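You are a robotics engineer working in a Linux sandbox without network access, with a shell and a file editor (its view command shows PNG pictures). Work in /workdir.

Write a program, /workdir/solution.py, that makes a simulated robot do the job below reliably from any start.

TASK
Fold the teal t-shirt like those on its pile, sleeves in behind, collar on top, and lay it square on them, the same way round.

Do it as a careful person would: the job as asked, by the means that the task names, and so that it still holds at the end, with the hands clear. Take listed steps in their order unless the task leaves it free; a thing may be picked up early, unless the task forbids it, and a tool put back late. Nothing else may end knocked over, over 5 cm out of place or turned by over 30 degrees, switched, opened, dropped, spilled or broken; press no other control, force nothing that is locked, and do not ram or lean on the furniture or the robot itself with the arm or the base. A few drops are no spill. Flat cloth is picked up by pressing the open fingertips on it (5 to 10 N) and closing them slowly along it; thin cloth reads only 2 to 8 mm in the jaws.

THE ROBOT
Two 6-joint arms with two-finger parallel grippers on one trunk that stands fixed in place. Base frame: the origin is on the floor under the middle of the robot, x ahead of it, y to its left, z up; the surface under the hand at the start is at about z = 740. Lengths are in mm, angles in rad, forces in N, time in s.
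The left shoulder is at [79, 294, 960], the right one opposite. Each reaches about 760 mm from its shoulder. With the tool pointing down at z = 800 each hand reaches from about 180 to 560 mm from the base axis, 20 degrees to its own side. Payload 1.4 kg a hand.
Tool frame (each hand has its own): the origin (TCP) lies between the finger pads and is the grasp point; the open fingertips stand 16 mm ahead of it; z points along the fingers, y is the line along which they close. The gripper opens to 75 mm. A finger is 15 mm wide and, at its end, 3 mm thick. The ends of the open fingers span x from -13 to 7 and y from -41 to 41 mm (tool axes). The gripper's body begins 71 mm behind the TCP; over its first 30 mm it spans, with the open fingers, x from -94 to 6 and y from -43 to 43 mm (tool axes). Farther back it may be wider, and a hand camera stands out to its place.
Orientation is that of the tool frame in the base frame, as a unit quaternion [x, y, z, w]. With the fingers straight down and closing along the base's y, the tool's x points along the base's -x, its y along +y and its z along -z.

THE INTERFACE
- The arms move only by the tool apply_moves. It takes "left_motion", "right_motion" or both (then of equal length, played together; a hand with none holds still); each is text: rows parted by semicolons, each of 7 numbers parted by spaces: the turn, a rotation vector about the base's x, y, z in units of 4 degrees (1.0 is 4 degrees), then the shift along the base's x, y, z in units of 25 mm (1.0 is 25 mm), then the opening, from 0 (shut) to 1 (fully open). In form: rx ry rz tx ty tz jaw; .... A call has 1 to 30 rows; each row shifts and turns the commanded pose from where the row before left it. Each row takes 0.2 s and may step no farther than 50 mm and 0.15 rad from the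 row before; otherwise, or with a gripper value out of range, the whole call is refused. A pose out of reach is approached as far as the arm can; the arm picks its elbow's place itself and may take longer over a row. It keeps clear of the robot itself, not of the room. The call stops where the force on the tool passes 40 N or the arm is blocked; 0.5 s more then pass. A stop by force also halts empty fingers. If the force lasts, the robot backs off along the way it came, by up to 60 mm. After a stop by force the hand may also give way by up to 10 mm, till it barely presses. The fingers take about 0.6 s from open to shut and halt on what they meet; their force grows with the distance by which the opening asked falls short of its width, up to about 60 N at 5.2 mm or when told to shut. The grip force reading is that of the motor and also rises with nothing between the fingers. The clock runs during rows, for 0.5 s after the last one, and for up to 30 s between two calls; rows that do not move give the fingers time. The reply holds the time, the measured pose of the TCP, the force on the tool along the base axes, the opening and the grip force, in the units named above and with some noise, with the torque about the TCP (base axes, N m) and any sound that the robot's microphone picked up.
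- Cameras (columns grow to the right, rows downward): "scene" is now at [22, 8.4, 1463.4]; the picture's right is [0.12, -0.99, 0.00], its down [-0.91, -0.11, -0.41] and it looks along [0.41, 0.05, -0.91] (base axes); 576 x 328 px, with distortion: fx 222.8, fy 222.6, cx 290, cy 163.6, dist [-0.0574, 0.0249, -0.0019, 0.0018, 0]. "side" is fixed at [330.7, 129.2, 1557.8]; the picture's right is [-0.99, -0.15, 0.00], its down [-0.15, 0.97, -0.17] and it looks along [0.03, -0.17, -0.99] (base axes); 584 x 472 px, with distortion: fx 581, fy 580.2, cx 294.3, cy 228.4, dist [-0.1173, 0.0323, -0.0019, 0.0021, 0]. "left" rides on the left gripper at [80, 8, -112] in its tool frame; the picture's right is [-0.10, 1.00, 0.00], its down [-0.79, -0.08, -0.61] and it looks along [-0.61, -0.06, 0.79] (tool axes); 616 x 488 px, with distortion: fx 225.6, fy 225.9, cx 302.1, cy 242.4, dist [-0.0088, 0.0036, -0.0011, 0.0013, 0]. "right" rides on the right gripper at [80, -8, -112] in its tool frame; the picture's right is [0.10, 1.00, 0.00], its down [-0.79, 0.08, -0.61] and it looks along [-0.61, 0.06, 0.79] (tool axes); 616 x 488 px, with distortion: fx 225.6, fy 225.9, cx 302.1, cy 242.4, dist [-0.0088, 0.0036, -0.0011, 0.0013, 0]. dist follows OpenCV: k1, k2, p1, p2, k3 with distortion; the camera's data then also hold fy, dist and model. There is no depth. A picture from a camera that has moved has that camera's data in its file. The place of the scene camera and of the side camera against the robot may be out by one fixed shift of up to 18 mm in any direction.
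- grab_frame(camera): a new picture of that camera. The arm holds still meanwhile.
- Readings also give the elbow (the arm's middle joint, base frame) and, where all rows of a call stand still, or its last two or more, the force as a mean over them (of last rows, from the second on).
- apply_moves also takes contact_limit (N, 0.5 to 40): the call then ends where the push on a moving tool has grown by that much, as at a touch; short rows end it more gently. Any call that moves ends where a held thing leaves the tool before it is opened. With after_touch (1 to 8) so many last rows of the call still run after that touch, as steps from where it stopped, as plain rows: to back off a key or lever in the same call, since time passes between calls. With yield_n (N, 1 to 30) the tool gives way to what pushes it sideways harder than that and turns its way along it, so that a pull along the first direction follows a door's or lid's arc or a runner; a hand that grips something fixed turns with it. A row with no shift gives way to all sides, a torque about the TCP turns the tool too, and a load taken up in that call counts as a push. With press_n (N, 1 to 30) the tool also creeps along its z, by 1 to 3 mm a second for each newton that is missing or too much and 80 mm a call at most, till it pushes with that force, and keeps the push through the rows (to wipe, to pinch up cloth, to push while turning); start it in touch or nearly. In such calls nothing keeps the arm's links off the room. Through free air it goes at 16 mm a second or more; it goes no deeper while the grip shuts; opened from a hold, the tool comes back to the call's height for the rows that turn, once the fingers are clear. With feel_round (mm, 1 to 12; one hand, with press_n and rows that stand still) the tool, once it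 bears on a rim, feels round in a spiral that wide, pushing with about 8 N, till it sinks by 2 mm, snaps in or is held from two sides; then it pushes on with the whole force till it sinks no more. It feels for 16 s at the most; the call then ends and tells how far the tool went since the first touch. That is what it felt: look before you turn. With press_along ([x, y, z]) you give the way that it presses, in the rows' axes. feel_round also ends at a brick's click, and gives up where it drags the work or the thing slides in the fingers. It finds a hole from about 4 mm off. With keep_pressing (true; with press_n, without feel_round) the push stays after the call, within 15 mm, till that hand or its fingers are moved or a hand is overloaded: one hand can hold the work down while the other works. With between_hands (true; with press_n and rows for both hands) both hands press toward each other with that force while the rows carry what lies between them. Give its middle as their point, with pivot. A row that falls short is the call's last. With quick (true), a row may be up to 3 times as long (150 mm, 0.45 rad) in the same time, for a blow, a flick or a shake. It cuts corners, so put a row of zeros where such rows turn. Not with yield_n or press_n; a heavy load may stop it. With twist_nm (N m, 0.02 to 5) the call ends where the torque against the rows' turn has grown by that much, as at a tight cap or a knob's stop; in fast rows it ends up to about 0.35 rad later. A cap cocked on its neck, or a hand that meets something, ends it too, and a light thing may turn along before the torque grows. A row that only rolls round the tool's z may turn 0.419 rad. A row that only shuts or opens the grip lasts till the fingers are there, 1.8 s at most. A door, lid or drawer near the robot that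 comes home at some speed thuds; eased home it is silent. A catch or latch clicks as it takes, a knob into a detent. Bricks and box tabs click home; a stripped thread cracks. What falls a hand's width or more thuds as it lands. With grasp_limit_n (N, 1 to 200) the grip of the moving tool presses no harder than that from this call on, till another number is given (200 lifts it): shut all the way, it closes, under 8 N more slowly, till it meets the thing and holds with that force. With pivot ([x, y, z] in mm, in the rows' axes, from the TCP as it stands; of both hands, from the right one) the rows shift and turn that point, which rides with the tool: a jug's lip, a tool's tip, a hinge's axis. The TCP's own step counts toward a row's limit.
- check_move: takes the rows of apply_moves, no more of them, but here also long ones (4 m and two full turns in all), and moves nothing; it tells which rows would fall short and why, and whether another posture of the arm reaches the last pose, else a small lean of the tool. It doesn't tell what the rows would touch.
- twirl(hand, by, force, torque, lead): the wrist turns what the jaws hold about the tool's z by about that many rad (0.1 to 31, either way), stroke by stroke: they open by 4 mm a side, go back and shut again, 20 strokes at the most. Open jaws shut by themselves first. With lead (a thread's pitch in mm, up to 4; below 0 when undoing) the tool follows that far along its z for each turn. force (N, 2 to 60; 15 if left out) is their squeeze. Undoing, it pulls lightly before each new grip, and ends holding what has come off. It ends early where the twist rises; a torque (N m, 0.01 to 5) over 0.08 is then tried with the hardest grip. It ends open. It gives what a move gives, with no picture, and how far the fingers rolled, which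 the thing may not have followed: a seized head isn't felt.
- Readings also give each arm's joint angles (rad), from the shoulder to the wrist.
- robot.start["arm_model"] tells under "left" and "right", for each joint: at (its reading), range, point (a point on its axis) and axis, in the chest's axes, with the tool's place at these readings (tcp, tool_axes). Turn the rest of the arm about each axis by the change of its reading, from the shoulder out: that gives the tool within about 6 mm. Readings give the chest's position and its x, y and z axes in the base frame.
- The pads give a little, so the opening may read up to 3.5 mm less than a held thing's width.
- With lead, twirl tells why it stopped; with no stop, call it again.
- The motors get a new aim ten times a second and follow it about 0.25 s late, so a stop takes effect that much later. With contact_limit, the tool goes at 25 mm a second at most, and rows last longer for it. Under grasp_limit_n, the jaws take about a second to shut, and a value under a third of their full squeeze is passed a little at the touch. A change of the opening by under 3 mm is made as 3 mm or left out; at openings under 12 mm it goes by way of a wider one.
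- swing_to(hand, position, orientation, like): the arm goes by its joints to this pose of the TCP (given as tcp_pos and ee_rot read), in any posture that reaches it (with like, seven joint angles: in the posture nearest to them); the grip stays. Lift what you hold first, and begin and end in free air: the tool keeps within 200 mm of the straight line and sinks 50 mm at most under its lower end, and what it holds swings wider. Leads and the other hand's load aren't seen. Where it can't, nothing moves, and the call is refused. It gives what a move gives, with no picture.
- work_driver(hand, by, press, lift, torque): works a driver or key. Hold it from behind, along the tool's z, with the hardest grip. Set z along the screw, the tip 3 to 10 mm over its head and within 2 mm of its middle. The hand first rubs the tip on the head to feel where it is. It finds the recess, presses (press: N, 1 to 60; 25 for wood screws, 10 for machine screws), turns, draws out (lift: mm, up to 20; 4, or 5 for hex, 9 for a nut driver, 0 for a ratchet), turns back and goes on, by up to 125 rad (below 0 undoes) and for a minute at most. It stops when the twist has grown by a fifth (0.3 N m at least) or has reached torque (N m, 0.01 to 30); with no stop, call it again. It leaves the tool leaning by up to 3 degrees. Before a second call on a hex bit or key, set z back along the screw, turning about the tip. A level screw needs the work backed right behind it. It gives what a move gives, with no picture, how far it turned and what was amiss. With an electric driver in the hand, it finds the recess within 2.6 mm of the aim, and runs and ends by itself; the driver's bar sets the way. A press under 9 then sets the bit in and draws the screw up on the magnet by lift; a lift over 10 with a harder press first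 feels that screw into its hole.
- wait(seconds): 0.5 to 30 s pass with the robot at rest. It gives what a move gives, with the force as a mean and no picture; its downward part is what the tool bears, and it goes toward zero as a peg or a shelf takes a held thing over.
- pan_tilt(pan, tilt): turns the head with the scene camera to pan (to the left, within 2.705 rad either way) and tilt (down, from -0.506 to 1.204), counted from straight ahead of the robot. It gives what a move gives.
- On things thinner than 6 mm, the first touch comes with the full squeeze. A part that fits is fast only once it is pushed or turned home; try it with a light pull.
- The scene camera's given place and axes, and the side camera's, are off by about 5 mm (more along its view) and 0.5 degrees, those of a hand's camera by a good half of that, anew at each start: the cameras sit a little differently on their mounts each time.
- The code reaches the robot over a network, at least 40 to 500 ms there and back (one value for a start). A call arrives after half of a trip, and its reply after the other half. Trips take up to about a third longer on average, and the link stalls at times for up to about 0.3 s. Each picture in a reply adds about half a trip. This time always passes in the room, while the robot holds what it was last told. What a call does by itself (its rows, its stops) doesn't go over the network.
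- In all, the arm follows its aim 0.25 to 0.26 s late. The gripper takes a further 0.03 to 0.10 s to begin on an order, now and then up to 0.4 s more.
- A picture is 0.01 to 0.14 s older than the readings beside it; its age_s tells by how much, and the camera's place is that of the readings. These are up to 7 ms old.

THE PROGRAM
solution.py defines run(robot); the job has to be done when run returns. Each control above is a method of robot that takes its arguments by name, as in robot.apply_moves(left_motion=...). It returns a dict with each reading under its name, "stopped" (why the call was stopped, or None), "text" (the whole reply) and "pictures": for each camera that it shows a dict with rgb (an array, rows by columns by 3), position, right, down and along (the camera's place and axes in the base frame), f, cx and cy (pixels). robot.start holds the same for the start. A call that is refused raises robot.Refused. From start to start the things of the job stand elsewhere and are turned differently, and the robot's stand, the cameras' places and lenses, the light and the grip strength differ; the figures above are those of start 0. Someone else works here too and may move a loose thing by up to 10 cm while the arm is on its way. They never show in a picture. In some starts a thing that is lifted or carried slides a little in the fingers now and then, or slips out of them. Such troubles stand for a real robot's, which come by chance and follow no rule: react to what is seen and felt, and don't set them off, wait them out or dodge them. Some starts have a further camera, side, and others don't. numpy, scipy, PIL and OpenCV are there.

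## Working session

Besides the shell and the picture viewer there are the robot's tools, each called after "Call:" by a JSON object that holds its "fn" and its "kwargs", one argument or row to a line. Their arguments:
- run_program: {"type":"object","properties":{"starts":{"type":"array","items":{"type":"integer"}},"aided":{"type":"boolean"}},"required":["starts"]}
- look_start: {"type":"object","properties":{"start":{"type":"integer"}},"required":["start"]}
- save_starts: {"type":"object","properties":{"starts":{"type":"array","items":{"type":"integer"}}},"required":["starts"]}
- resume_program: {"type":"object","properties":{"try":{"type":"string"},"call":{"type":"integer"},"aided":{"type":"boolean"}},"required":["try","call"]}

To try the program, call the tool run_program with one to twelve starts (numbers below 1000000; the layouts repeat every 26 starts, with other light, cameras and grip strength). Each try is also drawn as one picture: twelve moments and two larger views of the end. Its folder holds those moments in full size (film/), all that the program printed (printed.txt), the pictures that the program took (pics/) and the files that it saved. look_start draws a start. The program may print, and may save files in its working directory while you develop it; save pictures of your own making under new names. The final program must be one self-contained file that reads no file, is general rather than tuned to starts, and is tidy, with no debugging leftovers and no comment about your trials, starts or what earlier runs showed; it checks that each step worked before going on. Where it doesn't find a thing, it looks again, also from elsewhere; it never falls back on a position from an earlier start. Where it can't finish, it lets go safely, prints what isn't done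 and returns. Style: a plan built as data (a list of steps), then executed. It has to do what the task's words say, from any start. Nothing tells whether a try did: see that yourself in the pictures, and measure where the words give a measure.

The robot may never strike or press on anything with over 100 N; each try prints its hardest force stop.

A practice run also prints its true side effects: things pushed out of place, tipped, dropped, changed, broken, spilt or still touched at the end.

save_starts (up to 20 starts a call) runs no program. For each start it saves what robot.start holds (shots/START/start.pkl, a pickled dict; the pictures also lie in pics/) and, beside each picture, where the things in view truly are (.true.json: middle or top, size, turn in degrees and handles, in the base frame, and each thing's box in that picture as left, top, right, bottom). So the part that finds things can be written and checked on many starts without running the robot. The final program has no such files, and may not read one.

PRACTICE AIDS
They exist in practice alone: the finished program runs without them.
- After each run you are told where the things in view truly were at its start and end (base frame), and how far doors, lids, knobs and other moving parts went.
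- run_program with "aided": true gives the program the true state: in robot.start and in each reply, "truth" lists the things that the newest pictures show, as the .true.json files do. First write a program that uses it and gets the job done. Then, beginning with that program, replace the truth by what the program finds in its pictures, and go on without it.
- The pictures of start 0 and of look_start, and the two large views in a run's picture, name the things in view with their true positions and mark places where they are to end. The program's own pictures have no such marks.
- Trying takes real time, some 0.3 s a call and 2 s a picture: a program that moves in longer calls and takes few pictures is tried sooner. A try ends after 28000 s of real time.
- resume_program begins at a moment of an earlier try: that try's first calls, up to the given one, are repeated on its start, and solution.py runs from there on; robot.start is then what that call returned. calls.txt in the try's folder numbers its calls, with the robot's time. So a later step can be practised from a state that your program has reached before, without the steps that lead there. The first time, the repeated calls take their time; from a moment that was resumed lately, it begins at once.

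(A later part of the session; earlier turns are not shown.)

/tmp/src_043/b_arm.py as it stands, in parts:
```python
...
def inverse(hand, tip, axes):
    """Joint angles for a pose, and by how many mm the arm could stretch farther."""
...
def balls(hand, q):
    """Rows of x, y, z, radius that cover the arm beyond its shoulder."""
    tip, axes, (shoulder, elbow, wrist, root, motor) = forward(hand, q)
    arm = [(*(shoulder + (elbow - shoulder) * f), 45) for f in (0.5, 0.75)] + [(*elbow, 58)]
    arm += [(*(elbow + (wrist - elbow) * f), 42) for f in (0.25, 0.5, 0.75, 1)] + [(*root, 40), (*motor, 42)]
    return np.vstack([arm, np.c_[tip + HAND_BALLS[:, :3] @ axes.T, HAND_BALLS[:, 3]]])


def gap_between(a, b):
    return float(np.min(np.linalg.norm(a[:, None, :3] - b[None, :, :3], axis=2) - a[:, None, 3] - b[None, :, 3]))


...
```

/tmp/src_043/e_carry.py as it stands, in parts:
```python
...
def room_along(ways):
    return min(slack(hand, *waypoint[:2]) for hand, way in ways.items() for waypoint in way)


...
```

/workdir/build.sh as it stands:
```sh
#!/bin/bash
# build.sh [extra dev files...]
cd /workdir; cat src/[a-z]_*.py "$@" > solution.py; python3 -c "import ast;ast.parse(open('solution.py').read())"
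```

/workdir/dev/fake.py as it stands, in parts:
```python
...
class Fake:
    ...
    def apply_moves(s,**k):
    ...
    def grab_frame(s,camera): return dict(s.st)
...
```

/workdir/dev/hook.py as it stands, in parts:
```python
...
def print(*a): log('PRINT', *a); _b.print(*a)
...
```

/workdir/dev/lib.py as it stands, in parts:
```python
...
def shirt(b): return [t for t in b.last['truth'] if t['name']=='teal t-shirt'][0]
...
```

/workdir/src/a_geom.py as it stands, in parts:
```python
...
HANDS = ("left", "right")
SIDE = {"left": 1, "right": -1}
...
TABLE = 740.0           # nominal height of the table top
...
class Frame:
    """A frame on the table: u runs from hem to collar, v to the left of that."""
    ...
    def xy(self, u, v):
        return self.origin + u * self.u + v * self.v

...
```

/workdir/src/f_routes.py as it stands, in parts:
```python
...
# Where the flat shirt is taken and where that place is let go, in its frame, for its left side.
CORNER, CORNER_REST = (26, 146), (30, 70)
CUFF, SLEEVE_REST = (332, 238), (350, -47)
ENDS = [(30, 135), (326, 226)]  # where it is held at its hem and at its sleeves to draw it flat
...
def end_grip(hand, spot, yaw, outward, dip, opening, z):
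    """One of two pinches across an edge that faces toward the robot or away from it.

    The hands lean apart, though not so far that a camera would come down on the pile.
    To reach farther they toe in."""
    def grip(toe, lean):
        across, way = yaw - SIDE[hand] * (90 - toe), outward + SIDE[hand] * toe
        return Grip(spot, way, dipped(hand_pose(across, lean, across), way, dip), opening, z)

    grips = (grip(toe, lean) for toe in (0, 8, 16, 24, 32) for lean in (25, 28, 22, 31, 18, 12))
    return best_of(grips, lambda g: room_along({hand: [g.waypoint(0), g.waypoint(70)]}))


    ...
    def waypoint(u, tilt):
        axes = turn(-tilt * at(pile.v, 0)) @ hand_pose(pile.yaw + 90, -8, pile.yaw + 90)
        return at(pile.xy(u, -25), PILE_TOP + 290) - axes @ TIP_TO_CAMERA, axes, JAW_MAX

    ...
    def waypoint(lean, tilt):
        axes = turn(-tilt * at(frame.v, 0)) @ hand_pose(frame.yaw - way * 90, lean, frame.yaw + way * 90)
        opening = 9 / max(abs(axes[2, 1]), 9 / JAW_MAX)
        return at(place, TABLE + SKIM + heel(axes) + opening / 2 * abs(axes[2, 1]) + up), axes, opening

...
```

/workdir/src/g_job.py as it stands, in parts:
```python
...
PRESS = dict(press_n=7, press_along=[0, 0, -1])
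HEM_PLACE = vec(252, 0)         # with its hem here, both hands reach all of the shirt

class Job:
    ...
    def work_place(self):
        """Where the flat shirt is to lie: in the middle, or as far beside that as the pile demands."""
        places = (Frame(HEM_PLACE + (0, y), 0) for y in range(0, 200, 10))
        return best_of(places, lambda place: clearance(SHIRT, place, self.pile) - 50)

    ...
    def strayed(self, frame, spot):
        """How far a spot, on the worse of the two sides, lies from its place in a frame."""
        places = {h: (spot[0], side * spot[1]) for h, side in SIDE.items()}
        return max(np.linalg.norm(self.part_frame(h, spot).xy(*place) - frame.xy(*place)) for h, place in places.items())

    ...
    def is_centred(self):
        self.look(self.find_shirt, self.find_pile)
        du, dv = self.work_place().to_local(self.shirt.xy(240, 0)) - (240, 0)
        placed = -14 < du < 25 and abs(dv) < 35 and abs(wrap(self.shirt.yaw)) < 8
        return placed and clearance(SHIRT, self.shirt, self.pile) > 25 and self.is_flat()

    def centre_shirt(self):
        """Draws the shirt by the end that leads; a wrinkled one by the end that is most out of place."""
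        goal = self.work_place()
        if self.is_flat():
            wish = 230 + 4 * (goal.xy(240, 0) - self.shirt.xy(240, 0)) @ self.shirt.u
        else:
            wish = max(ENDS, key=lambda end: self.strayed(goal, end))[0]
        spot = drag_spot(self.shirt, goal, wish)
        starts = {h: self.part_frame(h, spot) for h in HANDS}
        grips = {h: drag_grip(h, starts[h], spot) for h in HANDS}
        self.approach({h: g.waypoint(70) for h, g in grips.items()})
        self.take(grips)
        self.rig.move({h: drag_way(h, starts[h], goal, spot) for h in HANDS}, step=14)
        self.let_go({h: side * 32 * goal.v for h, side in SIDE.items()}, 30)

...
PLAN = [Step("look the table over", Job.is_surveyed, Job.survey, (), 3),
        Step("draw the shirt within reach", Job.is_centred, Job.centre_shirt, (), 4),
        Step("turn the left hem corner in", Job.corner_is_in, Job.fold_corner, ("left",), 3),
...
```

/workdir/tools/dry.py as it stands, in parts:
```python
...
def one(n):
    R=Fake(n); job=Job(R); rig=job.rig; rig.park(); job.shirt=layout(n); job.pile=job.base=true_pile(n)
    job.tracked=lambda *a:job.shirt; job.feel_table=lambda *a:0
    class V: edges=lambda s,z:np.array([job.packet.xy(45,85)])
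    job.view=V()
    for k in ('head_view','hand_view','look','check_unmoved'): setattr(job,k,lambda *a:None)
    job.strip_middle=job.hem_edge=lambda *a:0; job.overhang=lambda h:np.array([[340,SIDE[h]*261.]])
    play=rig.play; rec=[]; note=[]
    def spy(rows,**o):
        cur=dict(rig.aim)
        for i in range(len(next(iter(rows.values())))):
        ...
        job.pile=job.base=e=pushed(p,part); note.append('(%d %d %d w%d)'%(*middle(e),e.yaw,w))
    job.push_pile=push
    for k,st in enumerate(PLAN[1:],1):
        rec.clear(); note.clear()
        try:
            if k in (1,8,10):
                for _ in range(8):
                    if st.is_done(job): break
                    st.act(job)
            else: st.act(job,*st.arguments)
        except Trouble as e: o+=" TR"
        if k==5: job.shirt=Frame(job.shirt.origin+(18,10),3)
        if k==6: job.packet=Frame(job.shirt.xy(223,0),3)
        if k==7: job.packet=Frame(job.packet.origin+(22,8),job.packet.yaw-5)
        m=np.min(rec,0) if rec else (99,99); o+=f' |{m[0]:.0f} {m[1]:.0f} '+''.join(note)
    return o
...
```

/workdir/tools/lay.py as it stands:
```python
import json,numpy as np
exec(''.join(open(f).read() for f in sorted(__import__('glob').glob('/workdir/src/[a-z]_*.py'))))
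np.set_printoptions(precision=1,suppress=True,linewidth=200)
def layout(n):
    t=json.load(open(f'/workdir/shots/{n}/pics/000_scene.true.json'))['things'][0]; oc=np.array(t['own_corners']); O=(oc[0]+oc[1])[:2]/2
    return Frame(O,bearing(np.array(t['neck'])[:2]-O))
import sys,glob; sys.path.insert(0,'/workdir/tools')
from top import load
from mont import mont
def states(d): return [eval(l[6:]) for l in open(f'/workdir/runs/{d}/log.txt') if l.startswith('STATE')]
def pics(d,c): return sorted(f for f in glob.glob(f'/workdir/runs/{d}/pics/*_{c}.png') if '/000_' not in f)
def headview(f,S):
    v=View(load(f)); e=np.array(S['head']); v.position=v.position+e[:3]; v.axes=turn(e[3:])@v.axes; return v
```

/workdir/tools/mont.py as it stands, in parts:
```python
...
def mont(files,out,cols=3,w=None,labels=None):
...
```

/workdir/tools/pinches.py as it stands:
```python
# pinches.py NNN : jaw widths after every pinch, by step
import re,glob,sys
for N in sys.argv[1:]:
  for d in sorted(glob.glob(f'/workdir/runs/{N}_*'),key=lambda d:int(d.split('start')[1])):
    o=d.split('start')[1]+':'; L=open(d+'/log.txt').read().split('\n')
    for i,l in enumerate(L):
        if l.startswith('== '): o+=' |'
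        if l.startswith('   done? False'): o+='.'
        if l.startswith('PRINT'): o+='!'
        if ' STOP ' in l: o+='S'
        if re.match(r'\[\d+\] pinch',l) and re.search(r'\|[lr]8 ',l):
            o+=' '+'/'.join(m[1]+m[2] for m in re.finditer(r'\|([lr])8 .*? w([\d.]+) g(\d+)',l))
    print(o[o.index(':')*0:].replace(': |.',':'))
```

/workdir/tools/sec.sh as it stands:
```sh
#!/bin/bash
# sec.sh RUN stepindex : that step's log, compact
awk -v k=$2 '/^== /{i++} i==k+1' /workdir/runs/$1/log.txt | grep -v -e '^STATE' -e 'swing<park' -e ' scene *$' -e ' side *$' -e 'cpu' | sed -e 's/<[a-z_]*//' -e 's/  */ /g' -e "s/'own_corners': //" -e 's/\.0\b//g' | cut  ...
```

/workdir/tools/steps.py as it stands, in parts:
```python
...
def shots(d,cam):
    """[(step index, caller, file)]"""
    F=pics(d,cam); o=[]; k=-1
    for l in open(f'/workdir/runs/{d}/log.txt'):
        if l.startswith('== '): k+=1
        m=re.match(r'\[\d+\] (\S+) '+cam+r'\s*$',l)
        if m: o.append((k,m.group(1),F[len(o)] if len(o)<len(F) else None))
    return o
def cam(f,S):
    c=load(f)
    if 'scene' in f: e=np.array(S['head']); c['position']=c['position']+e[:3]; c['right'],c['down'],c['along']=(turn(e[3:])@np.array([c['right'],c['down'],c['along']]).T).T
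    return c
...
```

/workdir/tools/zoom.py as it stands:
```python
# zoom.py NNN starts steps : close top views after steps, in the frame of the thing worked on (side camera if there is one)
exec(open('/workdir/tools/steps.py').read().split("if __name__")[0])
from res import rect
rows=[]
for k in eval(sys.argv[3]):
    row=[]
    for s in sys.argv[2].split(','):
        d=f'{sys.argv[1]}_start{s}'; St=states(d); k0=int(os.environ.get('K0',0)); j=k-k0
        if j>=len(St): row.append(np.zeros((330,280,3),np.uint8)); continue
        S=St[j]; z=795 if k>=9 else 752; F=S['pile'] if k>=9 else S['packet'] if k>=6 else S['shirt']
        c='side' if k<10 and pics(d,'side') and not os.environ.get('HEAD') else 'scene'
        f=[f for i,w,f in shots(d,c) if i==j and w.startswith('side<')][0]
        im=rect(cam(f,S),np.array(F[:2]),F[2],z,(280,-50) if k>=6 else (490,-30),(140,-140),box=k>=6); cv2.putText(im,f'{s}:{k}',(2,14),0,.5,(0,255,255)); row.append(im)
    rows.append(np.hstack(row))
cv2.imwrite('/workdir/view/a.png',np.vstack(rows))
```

View /workdir/view/a.png

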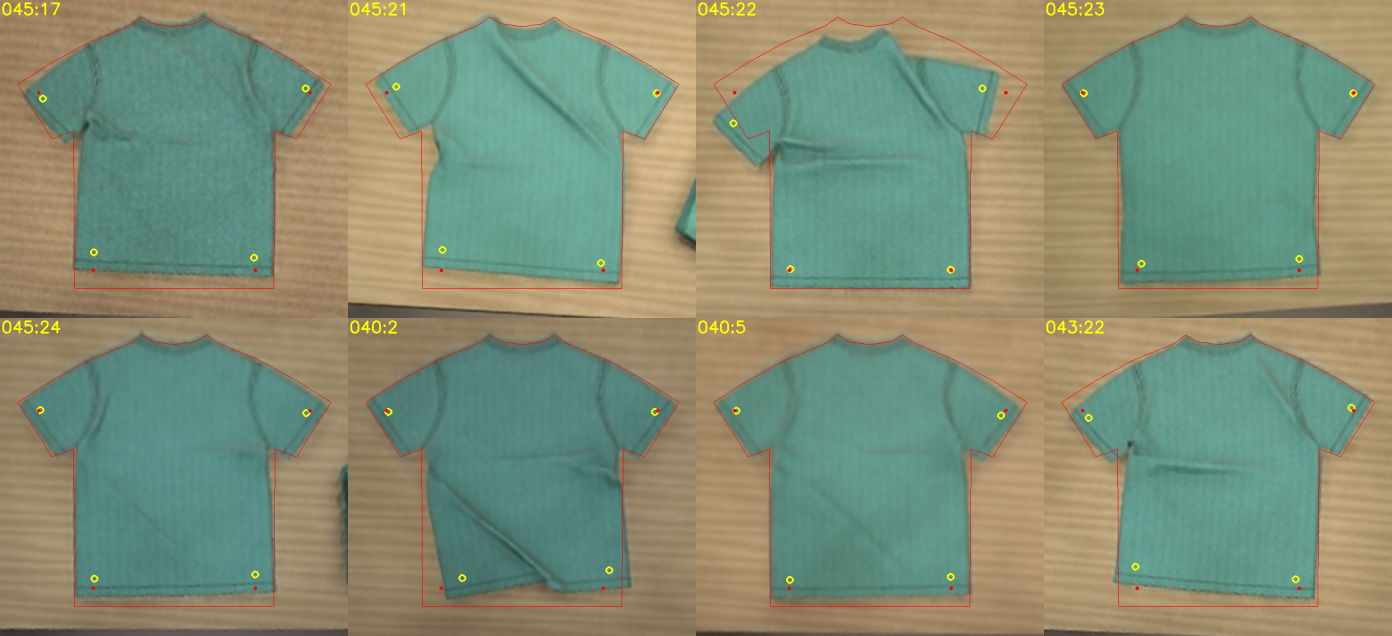

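```bash
cd /workdir && cat > /tmp/g.py <<'E'
exec(open('/workdir/tools/steps.py').read().split("if __name__")[0])
def gaps(shirt,span):
    G={h:end_grip(h,shirt.xy(26,s*span),shirt.yaw,shirt.yaw+180,3.5,40,TABLE+3) for h,s in SIDE.items()}
    return [int(gap_between(*[balls(h,inverse(h,*G[h].waypoint(z)[:2])[0]) for h in HANDS])) for z in (70,0)]+[int(np.degrees(np.arccos(-G[h].axes[2,2]))) for h in HANDS]+[int(room_along({h:[G[h].waypoint(70),G[h].waypoint(0)] for h in HANDS}))]
for s in (11,12,15,16,21,22,24,17,14,19,23,25):
    S=states(f'045_start{s}')[5]; sh=Frame(S['shirt'][:2],S['shirt'][2]); print(s,sh.origin,round(sh.yaw),gaps(sh,60),gaps(sh,67))
for x in (220,230,240,250,260):print(x,[gaps(Frame((x,y),a),67) for y,a in((0,0),(0,6),(60,0),(100,-5))])
E
python3 /tmp/g.py; grep -h "would meet" runs/045_*/log.txt | sed 's/.*row [0-9]*: //; s/;.*//' | sort | uniq -c
```

```text
11 [255.1  14.4] 2 [43, 43, 25, 25, 12] [58, 58, 25, 25, 12]
12 [238.7   9.4] -1 [0, 0, 28, 12, 0] [4, 4, 25, 12, 0]
15 [243.6  -6. ] -1 [41, 41, 25, 25, 2] [56, 56, 25, 25, 2]
16 [262.1 -15.9] 3 [44, 44, 25, 25, 19] [59, 59, 25, 25, 18]
21 [244.7  -2. ] 3 [41, 41, 25, 25, 1] [56, 56, 25, 25, 1]
22 [251.9  19.1] 3 [42, 42, 25, 25, 9] [57, 57, 25, 25, 8]
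24 [256.2 -24.2] 5 [45, 45, 25, 25, 11] [60, 60, 25, 25, 10]
17 [240.5 -26. ] 5 [-7, -7, 12, 25, 1] [7, 7, 12, 25, 1]
14 [222.3 -24.4] 6 [-61, -61, 12, 12, -17] [-49, -49, 12, 12, -18]
19 [243.9 -36.7] 19 [11, 11, 12, 25, -14] [26, 26, 12, 25, -16]
23 [236.9 -12. ] -2 [-40, -40, 18, 12, 0] [25, 25, 31, 12, 0]
25 [240.8 -13.3] 4 [-8, -8, 12, 25, 2] [6, 6, 12, 25, 1]
220 [[-58, -58, 12, 12, -12], [-51, -51, 12, 12, -20], [-55, -55, 12, 12, -12], [-40, -40, 12, 12, -19]]
230 [[-57, -57, 12, 12, -2], [-50, -50, 12, 12, -10], [-54, -54, 12, 12, -2], [-39, -39, 12, 12, -9]]
240 [[55, 55, 25, 25, 0], [6, 6, 12, 25, 0], [58, 58, 25, 25, 0], [18, 18, 25, 12, 0]]
250 [[57, 57, 25, 25, 10], [58, 58, 25, 25, 2], [60, 60, 25, 25, 10], [68, 68, 25, 25, 4]]
260 [[58, 58, 25, 25, 20], [59, 59, 25, 25, 12], [61, 61, 25, 25, 20], [70, 70, 25, 25, 14]]
     60 the arm would meet the other arm
     12 the arm would meet the robot's body
```

```bash
cd /workdir && sed -i 's/for lean in (25, 28, 22, 31, 18, 12))/for lean in (25, 28, 22, 31))/' src/f_routes.py && sed -i 's/HEM_PLACE = vec(252, 0)/HEM_PLACE = vec(258, 0)/; s/Job.centre_shirt, (), 4)/Job.centre_shirt, (), 5)/; s/placed = -14 < du < 25/placed = -13 < du < 20/' src/g_job.py && python3 - <<'E'
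p='/workdir/src/g_job.py'; s=open(p).read()
s=s.replace("""            wish = max(ENDS, key=lambda end: self.strayed(goal, end))[0]
""","""            wish = max(ENDS, key=lambda end: self.strayed(goal, end))[0]
            goal = Frame(goal.xy(6 * np.sign(wish - 230), 0), goal.yaw)     # a little farther, to draw it taut
""")
open(p,'w').write(s)
p='/workdir/tools/dry.py'; s=open(p).read()
s=s.replace("job.feel_table=lambda *a:0","pass").replace("                    st.act(job)\n","                    st.act(job)\n                    if k==1: job.shirt=job.work_place()\n")
open(p,'w').write(s)
E
./build.sh; python3 /tmp/g.py | tail -5; python3 tools/dry.py 0 3 6 8 9 13 19 20 22 | sed 's/ w[0-9]*//g'
```

```text
220 [[10, 10, 22, 22, -17], [60, 60, 22, 31, -25], [12, 12, 22, 22, -17], [72, 72, 31, 22, -24]]
230 [[11, 11, 22, 22, -7], [61, 61, 22, 31, -15], [14, 14, 22, 22, -7], [72, 72, 31, 22, -14]]
240 [[55, 55, 25, 25, 0], [41, 41, 22, 25, -5], [58, 58, 25, 25, 0], [53, 53, 25, 22, -4]]
250 [[57, 57, 25, 25, 10], [58, 58, 25, 25, 2], [60, 60, 25, 25, 10], [68, 68, 25, 25, 4]]
260 [[58, 58, 25, 25, 20], [59, 59, 25, 25, 12], [61, 61, 25, 25, 20], [70, 70, 25, 25, 14]]
 0 |27 346  |1 314  |2 393  |-0 244  |-5 305  |1 62  |0 298  |-6 513 (513 -476 -27)(502 -544 8)(489 -455 8)(452 -156 6) |0 72  |0 315 (480 -219 42)(527 -271 42)(559 -353 1)(546 -409 -27)
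 3 |27 346  |1 300  |-6 407  |1 252  |-6 360  |1 61  |0 315  |2 526 (326 -156 -2) |0 72  |-0 275 (372 -466 19)
 6 |27 346  |1 330  |0 419  |1 219  |-1 312  |1 63  |0 283  |27 546 (445 -155 2) |0 72  |7 345 (422 -311 -19)
 8 |99 99  |4 323  |1 393  |1 257  |-5 320  |3 63  |0 298  |1 542 (404 -156 2) |0 64  |25 320 (458 -400 23)
 9 |99 99  |3 313  |2 402  |2 249  |-7 334  |1 63  |0 283  |27 548 (460 -157 10) |0 72  |0 355 (421 -416 -27)
13 |1 153  |1 300  |-6 407  |1 252  |-6 360  |1 61  |0 315  |1 547 (516 -442 14)(495 -354 13)(454 -156 10) |1 72  |1 333 (526 -540 11)
19 |18 162  |1 300  |-6 407  |1 252  |-6 360  |1 61  |0 315  |22 536 (375 -156 -2) |-1 72  |27 309 (404 -390 16)
20 |-0 153  |1 300  |-6 407  |1 252  |-6 360  |1 61  |0 315  |0 529 (546 -517 -21)(551 -429 14)(520 -344 26)(486 -261 18)(459 -156 10) |0 72  |2 326 (485 -220 34)(563 -337 34)(582 -422 -9)
22 |27 164  |1 306  |-1 387  |-0 244  |-0 308  |0 61  |1 298  |8 546 (436 -158 6) |1 66  |8 332 (460 -408 5)
```

```bash
cd /workdir && cat > solution.py <<'E'
def run(robot):
    for c in ('left', 'right', 'side'):
        robot.grab_frame(camera=c)
    robot.apply_moves(left_motion="0 0 0 0 0 0 1; 0 0 0 0 0 0 1; 0 0 0 0 0 0 1")
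    for c in ('left', 'side'):
        robot.grab_frame(camera=c)
    robot.apply_moves(left_motion="0 0 0 0 0 1 1; 0 0 0 0 0 1 1; 0 0 0 0 0 0 1")
    for c in ('left', 'side'):
        robot.grab_frame(camera=c)
E
```

```text
(no output)
```

Call:
{"fn": "resume_program", "kwargs": {
  "try": "045_start15",
  "call": 164,
  "aided": true
}}

```text
start 15: the program ran to its end; ended at 262 s after 9 calls; force stops 0; side effects: tee pile was pushed out of place; clay tee is still touched; picture: runs/046_start15/film.png
truly, at the start (base frame, mm): teal t-shirt middle [437.0, 110.0, 742.0], its own corners (two of the hem, then the upper outer ends) [[255.0, -110.0, 742.0], [171.0, 212.0, 742.0], [484.0, 383.0, 743.0], [612.0, -105.0, 743.0]], the middle of its top edge [633.0, 161.0, 742.0], 100% lying open; folded teal t-shirt middle [427.0, -409.0, 771.0], turned -104.0 degrees
truly, at the end (base frame, mm): teal t-shirt middle [344.0, -155.0, 820.0], its own corners (two of the hem, then the upper outer ends) [[372.0, -86.0, 783.0], [401.0, -153.0, 789.0], [372.0, -99.0, 793.0], [373.0, -172.0, 810.0]], the middle of its top edge [455.0, -114.0, 783.0], 25% lying open; folded teal t-shirt middle [447.0, -169.0, 771.0], turned -78.0 degrees; folded teal t-shirt middle [456.0, -160.0, 750.0], turned -79.0 degrees
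```

```bash
cd /workdir && ls runs/046_start15/pics/*.png | tail -12 | xargs -n1 basename | tr '\n' ' '; python3 -c "
import cv2,numpy as np,glob
F=sorted(glob.glob('runs/046_start15/pics/*_left.png'))[-3:]+sorted(glob.glob('runs/046_start15/pics/*_right.png'))[-1:]
cv2.imwrite('view/a.png',np.hstack([cv2.imread(f)[130:470,130:480] for f in F]))"
```

```text
198_left.png 199_right.png 200_side.png 202_left.png 203_side.png 205_left.png 206_side.png 
```

View /workdir/view/a.png

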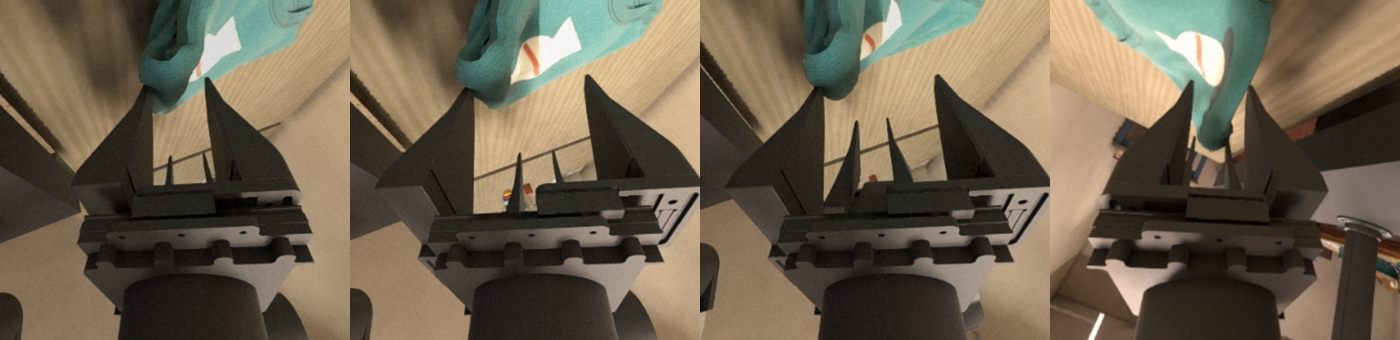

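```bash
cd /workdir && python3 - <<'E'
exec(open('/workdir/tools/steps.py').read().split("if __name__")[0])
ims=[];lab=[]
for d,ks in (('045_start14',(2,4)),('045_start17',(4,)),('045_start11',(3,))):
    S=states(d)[0]
    for k,w,f in shots(d,'scene'):
        if k in ks and 'look' in w: ims.append(top(cam(f,S),745,(180,760),(-300,320),3,grid=False)); lab.append(f'{d[-2:]}:{k}')
mont(ims,'/workdir/view/a.png',5,None,lab)
E
tools/sec.sh 045_start14 2 150 | grep -e carry -e let_go -e 'l8 '| head -5; tools/sec.sh 045_start14 4 250 | grep -e carry -e let_go -e 'r8 '| head -4; tools/sec.sh 045_start11 3 250 | grep -e carry -e let_go -e 'l8 '| head -4
```

```text
[50] pinch t=59 |l8 [271 143 742] e[-5 2 -8] F[2 2 9] w2.9 g7
[51] carry t=62 |l14 [263 67 752] e[-2 0 -2] F[-1 2 2] w1.9 g58
[52] let_go t=63 |l1 [263 67 752] e[-2 -0 -2] F[ 0 -1 0] w15.9 g0
[53] let_go t=66 |l9 [265 30 836] e[ 0 -1 -3] F[ 2 -2 0] w15.9 g0
[62] pinch t=77 |l8 [257 131 744] e[-6 1 -8] F[2 1 8] w2.2 g58
[95] pinch t=120 |r8 [ 255 -166 741] e[ -7 -3 -11] F[ 1 -0 9] w1.4 g2
[97] carry t=125 |r14 [246 -90 752] e[-1 -0 -2] F[-0 -1 0] w0 g44
[98] let_go t=126 |r1 [245 -92 754] e[-2 -2 -0] F[0 0 1] w36 g0
[99] let_go t=128 |r7 [246 -91 834] e[-1 -1 -5] F[ 1 0 -1] w36 g0
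[66] pinch t=78 |l8 [581 242 738] e[ -0 5 -12] F[-1 2 9] w1.6 g55
[67] carry t=81 |l14 [597 -38 750] e[-2 1 -4] F[-5 2 2] w0.1 g55
[68] let_go t=82 |l1 [598 -38 751] e[-1 1 -3] F[-1 0 1] w36.1 g0
[69] let_go t=84 |l7 [597 -37 832] e[-2 2 -7] F[ 1 0 -1] w36.1 g0
```

View /workdir/view/a.png

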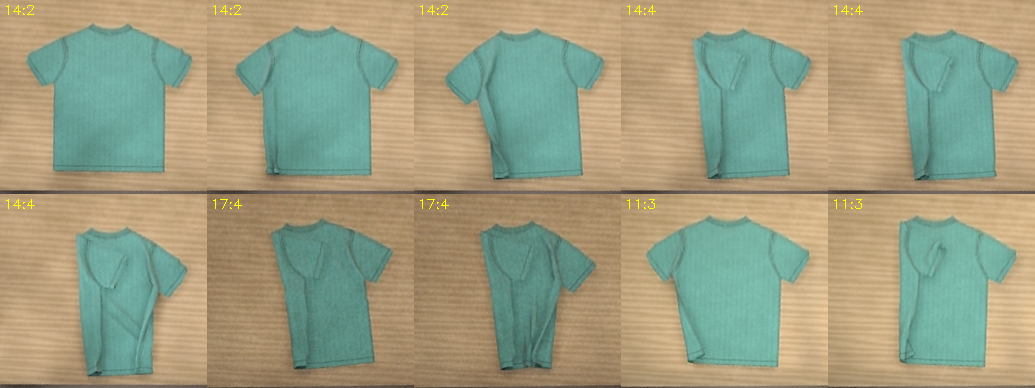

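```bash
cd /workdir && sed -i 's/(26, 146), (30, 70)/(26, 146), (32, 67)/' src/f_routes.py && ./build.sh dev/hook.py && cat > tools/view.sh <<'E'
#!/bin/bash
# view.sh NNN [step] [scale]: strips (or that step) over the top views after the lay
cd /workdir; S=$(ls -d runs/$1_* | sed 's/.*start//' | sort -n | paste -sd,); python3 tools/zoom.py $1 $S "[${2:-5}]" && python3 -c "
import cv2,numpy as np,os
b=cv2.imread('view/a.png');S=[$S];a=np.hstack([cv2.imread(f'runs/$1_start{s}/top1.png') if os.path.exists(f'runs/$1_start{s}/top1.png') else np.zeros((320,280,3),np.uint8) for s in S])
for i in range(len(S)): cv2.rectangle(a,(46+280*i,46),(234+280*i,275),(0,0,255),1)
im=np.vstack([b,a]);k=${3:-.55};cv2.imwrite('view/a.png',cv2.resize(im,None,fx=k,fy=k,interpolation=cv2.INTER_AREA))"
E
chmod +x tools/view.sh
```

```text
(no output)
```

Call:
{"fn": "run_program", "kwargs": {
  "starts": [45,48,47,43,49,54,111,39,44,46,40,41],
  "aided": true
}}

```text
start 45: the program ran to its end; ended at 303 s after 189 calls; force stops 0; side effects: none; picture: runs/047_start45/film.png
truly, at the start (base frame, mm): teal t-shirt middle [482.0, 102.0, 742.0], its own corners (two of the hem, then the upper outer ends) [[334.0, -143.0, 742.0], [203.0, 163.0, 742.0], [488.0, 379.0, 743.0], [687.0, -85.0, 743.0]], the middle of its top edge [668.0, 182.0, 742.0], 100% lying open; folded teal t-shirt middle [403.0, -380.0, 771.0], turned -74.0 degrees; folded teal t-shirt middle [413.0, -368.0, 750.0], turned -77.0 degrees
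truly, at the end (base frame, mm): teal t-shirt middle [394.0, -388.0, 795.0], its own corners (two of the hem, then the upper outer ends) [[485.0, -337.0, 788.0], [443.0, -427.0, 786.0], [432.0, -321.0, 803.0], [440.0, -429.0, 798.0]], the middle of its top edge [511.0, -368.0, 783.0], 29% lying open; folded teal t-shirt middle [401.0, -383.0, 771.0], turned -85.0 degrees; folded teal t-shirt middle [414.0, -376.0, 750.0], turned -84.0 degrees

start 48: the program ran to its end; ended at 307 s after 191 calls; force stops 0; side effects: none; picture: runs/047_start48/film.png
truly, at the start (base frame, mm): teal t-shirt middle [450.0, 110.0, 742.0], its own corners (two of the hem, then the upper outer ends) [[271.0, -112.0, 742.0], [182.0, 209.0, 742.0], [493.0, 384.0, 743.0], [628.0, -103.0, 743.0]], the middle of its top edge [645.0, 164.0, 742.0], 100% lying open
truly, at the end (base frame, mm): teal t-shirt middle [453.0, -388.0, 796.0], its own corners (two of the hem, then the upper outer ends) [[533.0, -378.0, 790.0], [541.0, -425.0, 788.0], [487.0, -329.0, 807.0], [494.0, -442.0, 801.0]], the middle of its top edge [562.0, -394.0, 784.0], 26% lying open; folded teal t-shirt middle [465.0, -398.0, 771.0], turned -97.0 degrees; folded teal t-shirt middle [473.0, -406.0, 750.0], turned -98.0 degrees

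start 47: the program ran to its end; ended at 319 s after 200 calls; force stops 0; side effects: none; picture: runs/047_start47/film.png
truly, at the start (base frame, mm): teal t-shirt middle [506.0, 104.0, 742.0], its own corners (two of the hem, then the upper outer ends) [[248.0, -17.0, 742.0], [309.0, 310.0, 742.0], [665.0, 331.0, 743.0], [572.0, -165.0, 743.0]], the middle of its top edge [705.0, 67.0, 742.0], 100% lying open; folded teal t-shirt middle [397.0, -353.0, 771.0], turned -111.0 degrees; folded teal t-shirt middle [406.0, -350.0, 750.0], turned -113.0 degrees
truly, at the end (base frame, mm): teal t-shirt middle [372.0, -351.0, 796.0], its own corners (two of the hem, then the upper outer ends) [[453.0, -341.0, 788.0], [407.0, -393.0, 794.0], [450.0, -334.0, 804.0], [392.0, -406.0, 797.0]], the middle of its top edge [476.0, -415.0, 783.0], 29% lying open; folded teal t-shirt middle [387.0, -350.0, 771.0], turned -114.0 degrees; folded teal t-shirt middle [392.0, -353.0, 750.0], turned -114.0 degrees

start 43: the program ran to its end; ended at 400 s after 221 calls; force stops 1, the hardest at 40 N; side effects: none; picture: runs/047_start43/film.png
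truly, at the start (base frame, mm): teal t-shirt middle [463.0, 31.0, 742.0], its own corners (two of the hem, then the upper outer ends) [[287.0, -193.0, 742.0], [194.0, 126.0, 742.0], [503.0, 305.0, 743.0], [643.0, -180.0, 743.0]], the middle of its top edge [658.0, 87.0, 742.0], 100% lying open; folded teal t-shirt middle [381.0, -488.0, 771.0], turned -105.0 degrees; folded teal t-shirt middle [390.0, -487.0, 750.0], turned -108.0 degrees
truly, at the end (base frame, mm): teal t-shirt middle [380.0, -501.0, 796.0], its own corners (two of the hem, then the upper outer ends) [[469.0, -537.0, 786.0], [439.0, -586.0, 787.0], [446.0, -474.0, 806.0], [386.0, -570.0, 800.0]], the middle of its top edge [474.0, -555.0, 785.0], 26% lying open; folded teal t-shirt middle [388.0, -488.0, 771.0], turned -110.0 degrees; folded teal t-shirt middle [395.0, -494.0, 750.0], turned -110.0 degrees
turn the left hem corner in: the cloth has slipped from the fingers
fold the left side in: the arm was stopped

start 49: the program ran to its end; ended at 378 s after 208 calls; force stops 0; side effects: none; picture: runs/047_start49/film.png
truly, at the start (base frame, mm): teal t-shirt middle [508.0, -28.0, 742.0], its own corners (two of the hem, then the upper outer ends) [[231.0, -98.0, 742.0], [353.0, 211.0, 742.0], [707.0, 164.0, 743.0], [522.0, -305.0, 743.0]], the middle of its top edge [696.0, -103.0, 742.0], 100% lying open
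truly, at the end (base frame, mm): teal t-shirt middle [511.0, -476.0, 795.0], its own corners (two of the hem, then the upper outer ends) [[579.0, -436.0, 788.0], [594.0, -485.0, 798.0], [542.0, -416.0, 807.0], [565.0, -510.0, 797.0]], the middle of its top edge [625.0, -439.0, 783.0], 29% lying open; folded teal t-shirt middle [523.0, -465.0, 771.0], turned -73.0 degrees; folded teal t-shirt middle [533.0, -462.0, 750.0], turned -75.0 degrees

start 54: the program ran to its end; ended at 309 s after 195 calls; force stops 0; side effects: none; picture: runs/047_start54/film.png
truly, at the start (base frame, mm): teal t-shirt middle [517.0, -72.0, 742.0], its own corners (two of the hem, then the upper outer ends) [[370.0, -317.0, 742.0], [238.0, -12.0, 742.0], [522.0, 205.0, 743.0], [722.0, -259.0, 743.0]], the middle of its top edge [703.0, 8.0, 742.0], 100% lying open; folded teal t-shirt middle [441.0, -503.0, 771.0], turned -70.0 degrees; folded teal t-shirt middle [450.0, -494.0, 750.0], turned -72.0 degrees
truly, at the end (base frame, mm): teal t-shirt middle [434.0, -494.0, 793.0], its own corners (two of the hem, then the upper outer ends) [[524.0, -455.0, 788.0], [520.0, -526.0, 794.0], [427.0, -457.0, 795.0], [495.0, -530.0, 797.0]], the middle of its top edge [552.0, -457.0, 783.0], 30% lying open; folded teal t-shirt middle [449.0, -505.0, 771.0], turned -83.0 degrees; folded teal t-shirt middle [459.0, -493.0, 750.0], turned -83.0 degrees

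start 111: the program ran to its end; ended at 348 s after 237 calls; force stops 0; side effects: none; picture: runs/047_start111/film.png
truly, at the start (base frame, mm): teal t-shirt middle [519.0, 104.0, 742.0], its own corners (two of the hem, then the upper outer ends) [[294.0, -70.0, 742.0], [282.0, 263.0, 742.0], [625.0, 361.0, 743.0], [643.0, -144.0, 743.0]], the middle of its top edge [722.0, 112.0, 742.0], 100% lying open
truly, at the end (base frame, mm): teal t-shirt middle [505.0, 11.0, 748.0], its own corners (two of the hem, then the upper outer ends) [[299.0, -12.0, 745.0], [317.0, 45.0, 768.0], [620.0, -41.0, 753.0], [626.0, 67.0, 758.0]], the middle of its top edge [698.0, 11.0, 742.0], 46% lying open; folded teal t-shirt middle [498.0, -426.0, 771.0], turned -108.0 degrees; folded teal t-shirt middle [507.0, -424.0, 750.0], turned -110.0 degrees
fold the hem up to the collar: the fingers get no hold of the cloth
fold the hem up to the collar: the fingers get no hold of the cloth
fold the hem up to the collar: the fingers get no hold of the cloth
fold the hem up to the collar: the fingers get no hold of the cloth
FAILED fold the hem up to the collar

start 39: the program ran to its end; ended at 414 s after 218 calls; force stops 0; side effects: none; picture: runs/047_start39/film.png
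truly, at the start (base frame, mm): teal t-shirt middle [536.0, -44.0, 742.0], its own corners (two of the hem, then the upper outer ends) [[347.0, -257.0, 742.0], [273.0, 67.0, 742.0], [592.0, 228.0, 743.0], [704.0, -264.0, 743.0]], the middle of its top edge [734.0, 1.0, 742.0], 100% lying open
truly, at the end (base frame, mm): teal t-shirt middle [513.0, -548.0, 797.0], its own corners (two of the hem, then the upper outer ends) [[601.0, -526.0, 790.0], [566.0, -575.0, 788.0], [569.0, -493.0, 805.0], [554.0, -605.0, 799.0]], the middle of its top edge [630.0, -555.0, 783.0], 28% lying open; folded teal t-shirt middle [518.0, -538.0, 771.0], turned -88.0 degrees; folded teal t-shirt middle [529.0, -539.0, 750.0], turned -90.0 degrees

start 44: the program ran to its end; ended at 384 s after 205 calls; force stops 1, the hardest at 40 N; side effects: none; picture: runs/047_start44/film.png
truly, at the start (base frame, mm): teal t-shirt middle [497.0, -110.0, 742.0], its own corners (two of the hem, then the upper outer ends) [[228.0, -205.0, 742.0], [321.0, 114.0, 742.0], [677.0, 101.0, 743.0], [537.0, -384.0, 743.0]], the middle of its top edge [692.0, -166.0, 742.0], 100% lying open; folded teal t-shirt middle [440.0, -581.0, 771.0], turned -73.0 degrees; folded teal t-shirt middle [450.0, -569.0, 750.0], turned -76.0 degrees
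truly, at the end (base frame, mm): teal t-shirt middle [438.0, -590.0, 794.0], its own corners (two of the hem, then the upper outer ends) [[524.0, -543.0, 786.0], [483.0, -626.0, 797.0], [496.0, -549.0, 800.0], [469.0, -642.0, 800.0]], the middle of its top edge [564.0, -597.0, 782.0], 30% lying open; folded teal t-shirt middle [447.0, -585.0, 771.0], turned -93.0 degrees; folded teal t-shirt middle [456.0, -590.0, 750.0], turned -94.0 degrees

start 46: the program ran to its end; ended at 411 s after 233 calls; force stops 0; side effects: none; picture: runs/047_start46/film.png
truly, at the start (base frame, mm): teal t-shirt middle [591.0, 49.0, 742.0], its own corners (two of the hem, then the upper outer ends) [[317.0, -33.0, 742.0], [426.0, 282.0, 742.0], [782.0, 250.0, 743.0], [617.0, -227.0, 743.0]], the middle of its top edge [782.0, -17.0, 742.0], 100% lying open; folded teal t-shirt middle [568.0, -438.0, 771.0], turned -116.0 degrees
truly, at the end (base frame, mm): teal t-shirt middle [549.0, -445.0, 792.0], its own corners (two of the hem, then the upper outer ends) [[638.0, -420.0, 790.0], [594.0, -526.0, 788.0], [605.0, -411.0, 799.0], [578.0, -505.0, 787.0]], the middle of its top edge [671.0, -482.0, 783.0], 32% lying open

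start 40: the program ran to its end; ended at 327 s after 200 calls; force stops 0; side effects: none; picture: runs/047_start40/film.png
truly, at the start (base frame, mm): teal t-shirt middle [449.0, -36.0, 742.0], its own corners (two of the hem, then the upper outer ends) [[194.0, -164.0, 742.0], [246.0, 165.0, 742.0], [602.0, 195.0, 743.0], [523.0, -303.0, 743.0]], the middle of its top edge [649.0, -68.0, 742.0], 100% lying open; folded teal t-shirt middle [397.0, -492.0, 771.0], turned -67.0 degrees; folded teal t-shirt middle [405.0, -485.0, 750.0], turned -69.0 degrees
truly, at the end (base frame, mm): teal t-shirt middle [375.0, -485.0, 795.0], its own corners (two of the hem, then the upper outer ends) [[453.0, -436.0, 788.0], [433.0, -492.0, 796.0], [404.0, -432.0, 798.0], [430.0, -526.0, 804.0]], the middle of its top edge [491.0, -464.0, 783.0], 29% lying open; folded teal t-shirt middle [399.0, -487.0, 771.0], turned -78.0 degrees; folded teal t-shirt middle [405.0, -479.0, 750.0], turned -78.0 degrees
turn the right hem corner in: the cloth has slipped from the fingers

start 41: the program ran to its end; ended at 299 s after 182 calls; force stops 0; side effects: none; picture: runs/047_start41/film.png
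truly, at the start (base frame, mm): teal t-shirt middle [437.0, 110.0, 742.0], its own corners (two of the hem, then the upper outer ends) [[255.0, -110.0, 742.0], [171.0, 212.0, 742.0], [484.0, 383.0, 743.0], [612.0, -105.0, 743.0]], the middle of its top edge [633.0, 161.0, 742.0], 100% lying open; folded teal t-shirt middle [427.0, -408.0, 771.0], turned -103.0 degrees; folded teal t-shirt middle [437.0, -409.0, 750.0], turned -106.0 degrees
truly, at the end (base frame, mm): teal t-shirt middle [421.0, -406.0, 796.0], its own corners (two of the hem, then the upper outer ends) [[515.0, -400.0, 790.0], [452.0, -440.0, 800.0], [470.0, -380.0, 797.0], [444.0, -470.0, 800.0]], the middle of its top edge [529.0, -451.0, 783.0], 28% lying open; folded teal t-shirt middle [442.0, -415.0, 771.0], turned -107.0 degrees; folded teal t-shirt middle [447.0, -419.0, 750.0], turned -108.0 degrees
```

```bash
cd /workdir && python3 tools/pinches.py 047; tools/view.sh 047
```

```text
39: |. l2.5/r2.6 |. l2.4 |. l1.9 |. r2.0 |. r2.5 |. l1.5/r3.6 |. l6.0 |...... |. l6.3/r7.5 |.
40: |. l2.2/r2.5 |. l2.8 |. l1.7 |. r1.4S!. r0.0 r2.0 |. r1.7 |. l3.4/r4.8 |. l6.2 |. |. l7.8/r7.3 |.
41: |. l3.4/r2.8 |. l2.5 |. l0.0 l2.5 |. r1.6 |. r2.2 |. l4.0/r3.1 |. l6.5 |. |. l7.8/r7.8 |.
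43: |. l3.2/r4.2. l3.1/r2.6 |. l1.7S! |. l1.3S!. l1.6 |. r2.6 |. r0.0 r2.3 |. l2.0/r4.3 |. l5.1 |. |. l5.5/r6.8 |.
44: |. l2.2/r3.8. l2.4/r2.2 |. l2.2 |. l1.6 |. r1.9 |. r1.9 |. l5.4/r2.4 |. l1.9 |.. |. l7.3/r5.9 |.S.
45: |. l3.4/r3.8. l2.7/r3.0 |. l2.3 |. l1.5 |. r3.0 |. r1.5 |. l5.7/r4.6 |. l6.8 |. |. l6.8/r7.6 |.
46: |. l2.4/r2.4 |. l1.8 |. l2.4 |. r2.4 |. r2.4 |. l3.8/r3.5 |. l4.5 |..... |. l5.9/r7.3 |.....
47: |. l4.2/r3.8. l2.2/r2.2. l2.5/r2.0 |. l2.2 |. l1.8 |. r2.2 |. r1.5 |. l3.5/r3.5 |. l6.5 |. |. l7.2/r6.5 |.
48: |. l1.9/r2.7 |. l1.8 |. l0.0 l2.2 |. r0.0 r2.4 |. r2.4 |. l2.7/r4.5 |. l6.6 |. |. l7.0/r7.0 |.
49: |. l2.8/r2.8. l2.8/r3.5 |. l1.8 |. l1.6 |. r0.0 r5.2 |. r1.6 |. l3.0/r4.4 |. l3.2 |... |. l7.2/r7.7 |.
54: |. l2.6/r4.1. l3.8/r2.3 |. l2.0 |. l1.7 |. r1.7 |. r2.6 |. l2.9/r5.2 |. l5.5 |.. |. l7.0/r6.7 |.
111: |. l3.0/r2.7. l2.3/r1.9 |. l2.3 |. l1.9 |. r3.4 |. r1.9 |. l4.9/r0.0 r0.0 r0.0 r0.0!. l6.1/r0.0 r0.0 r0.0 r0.0!. l5.3/r0.0 r0.0 r0.0 r0.0!. l4.2/r0.0 r0.0 r0.0 r0.0!.
```

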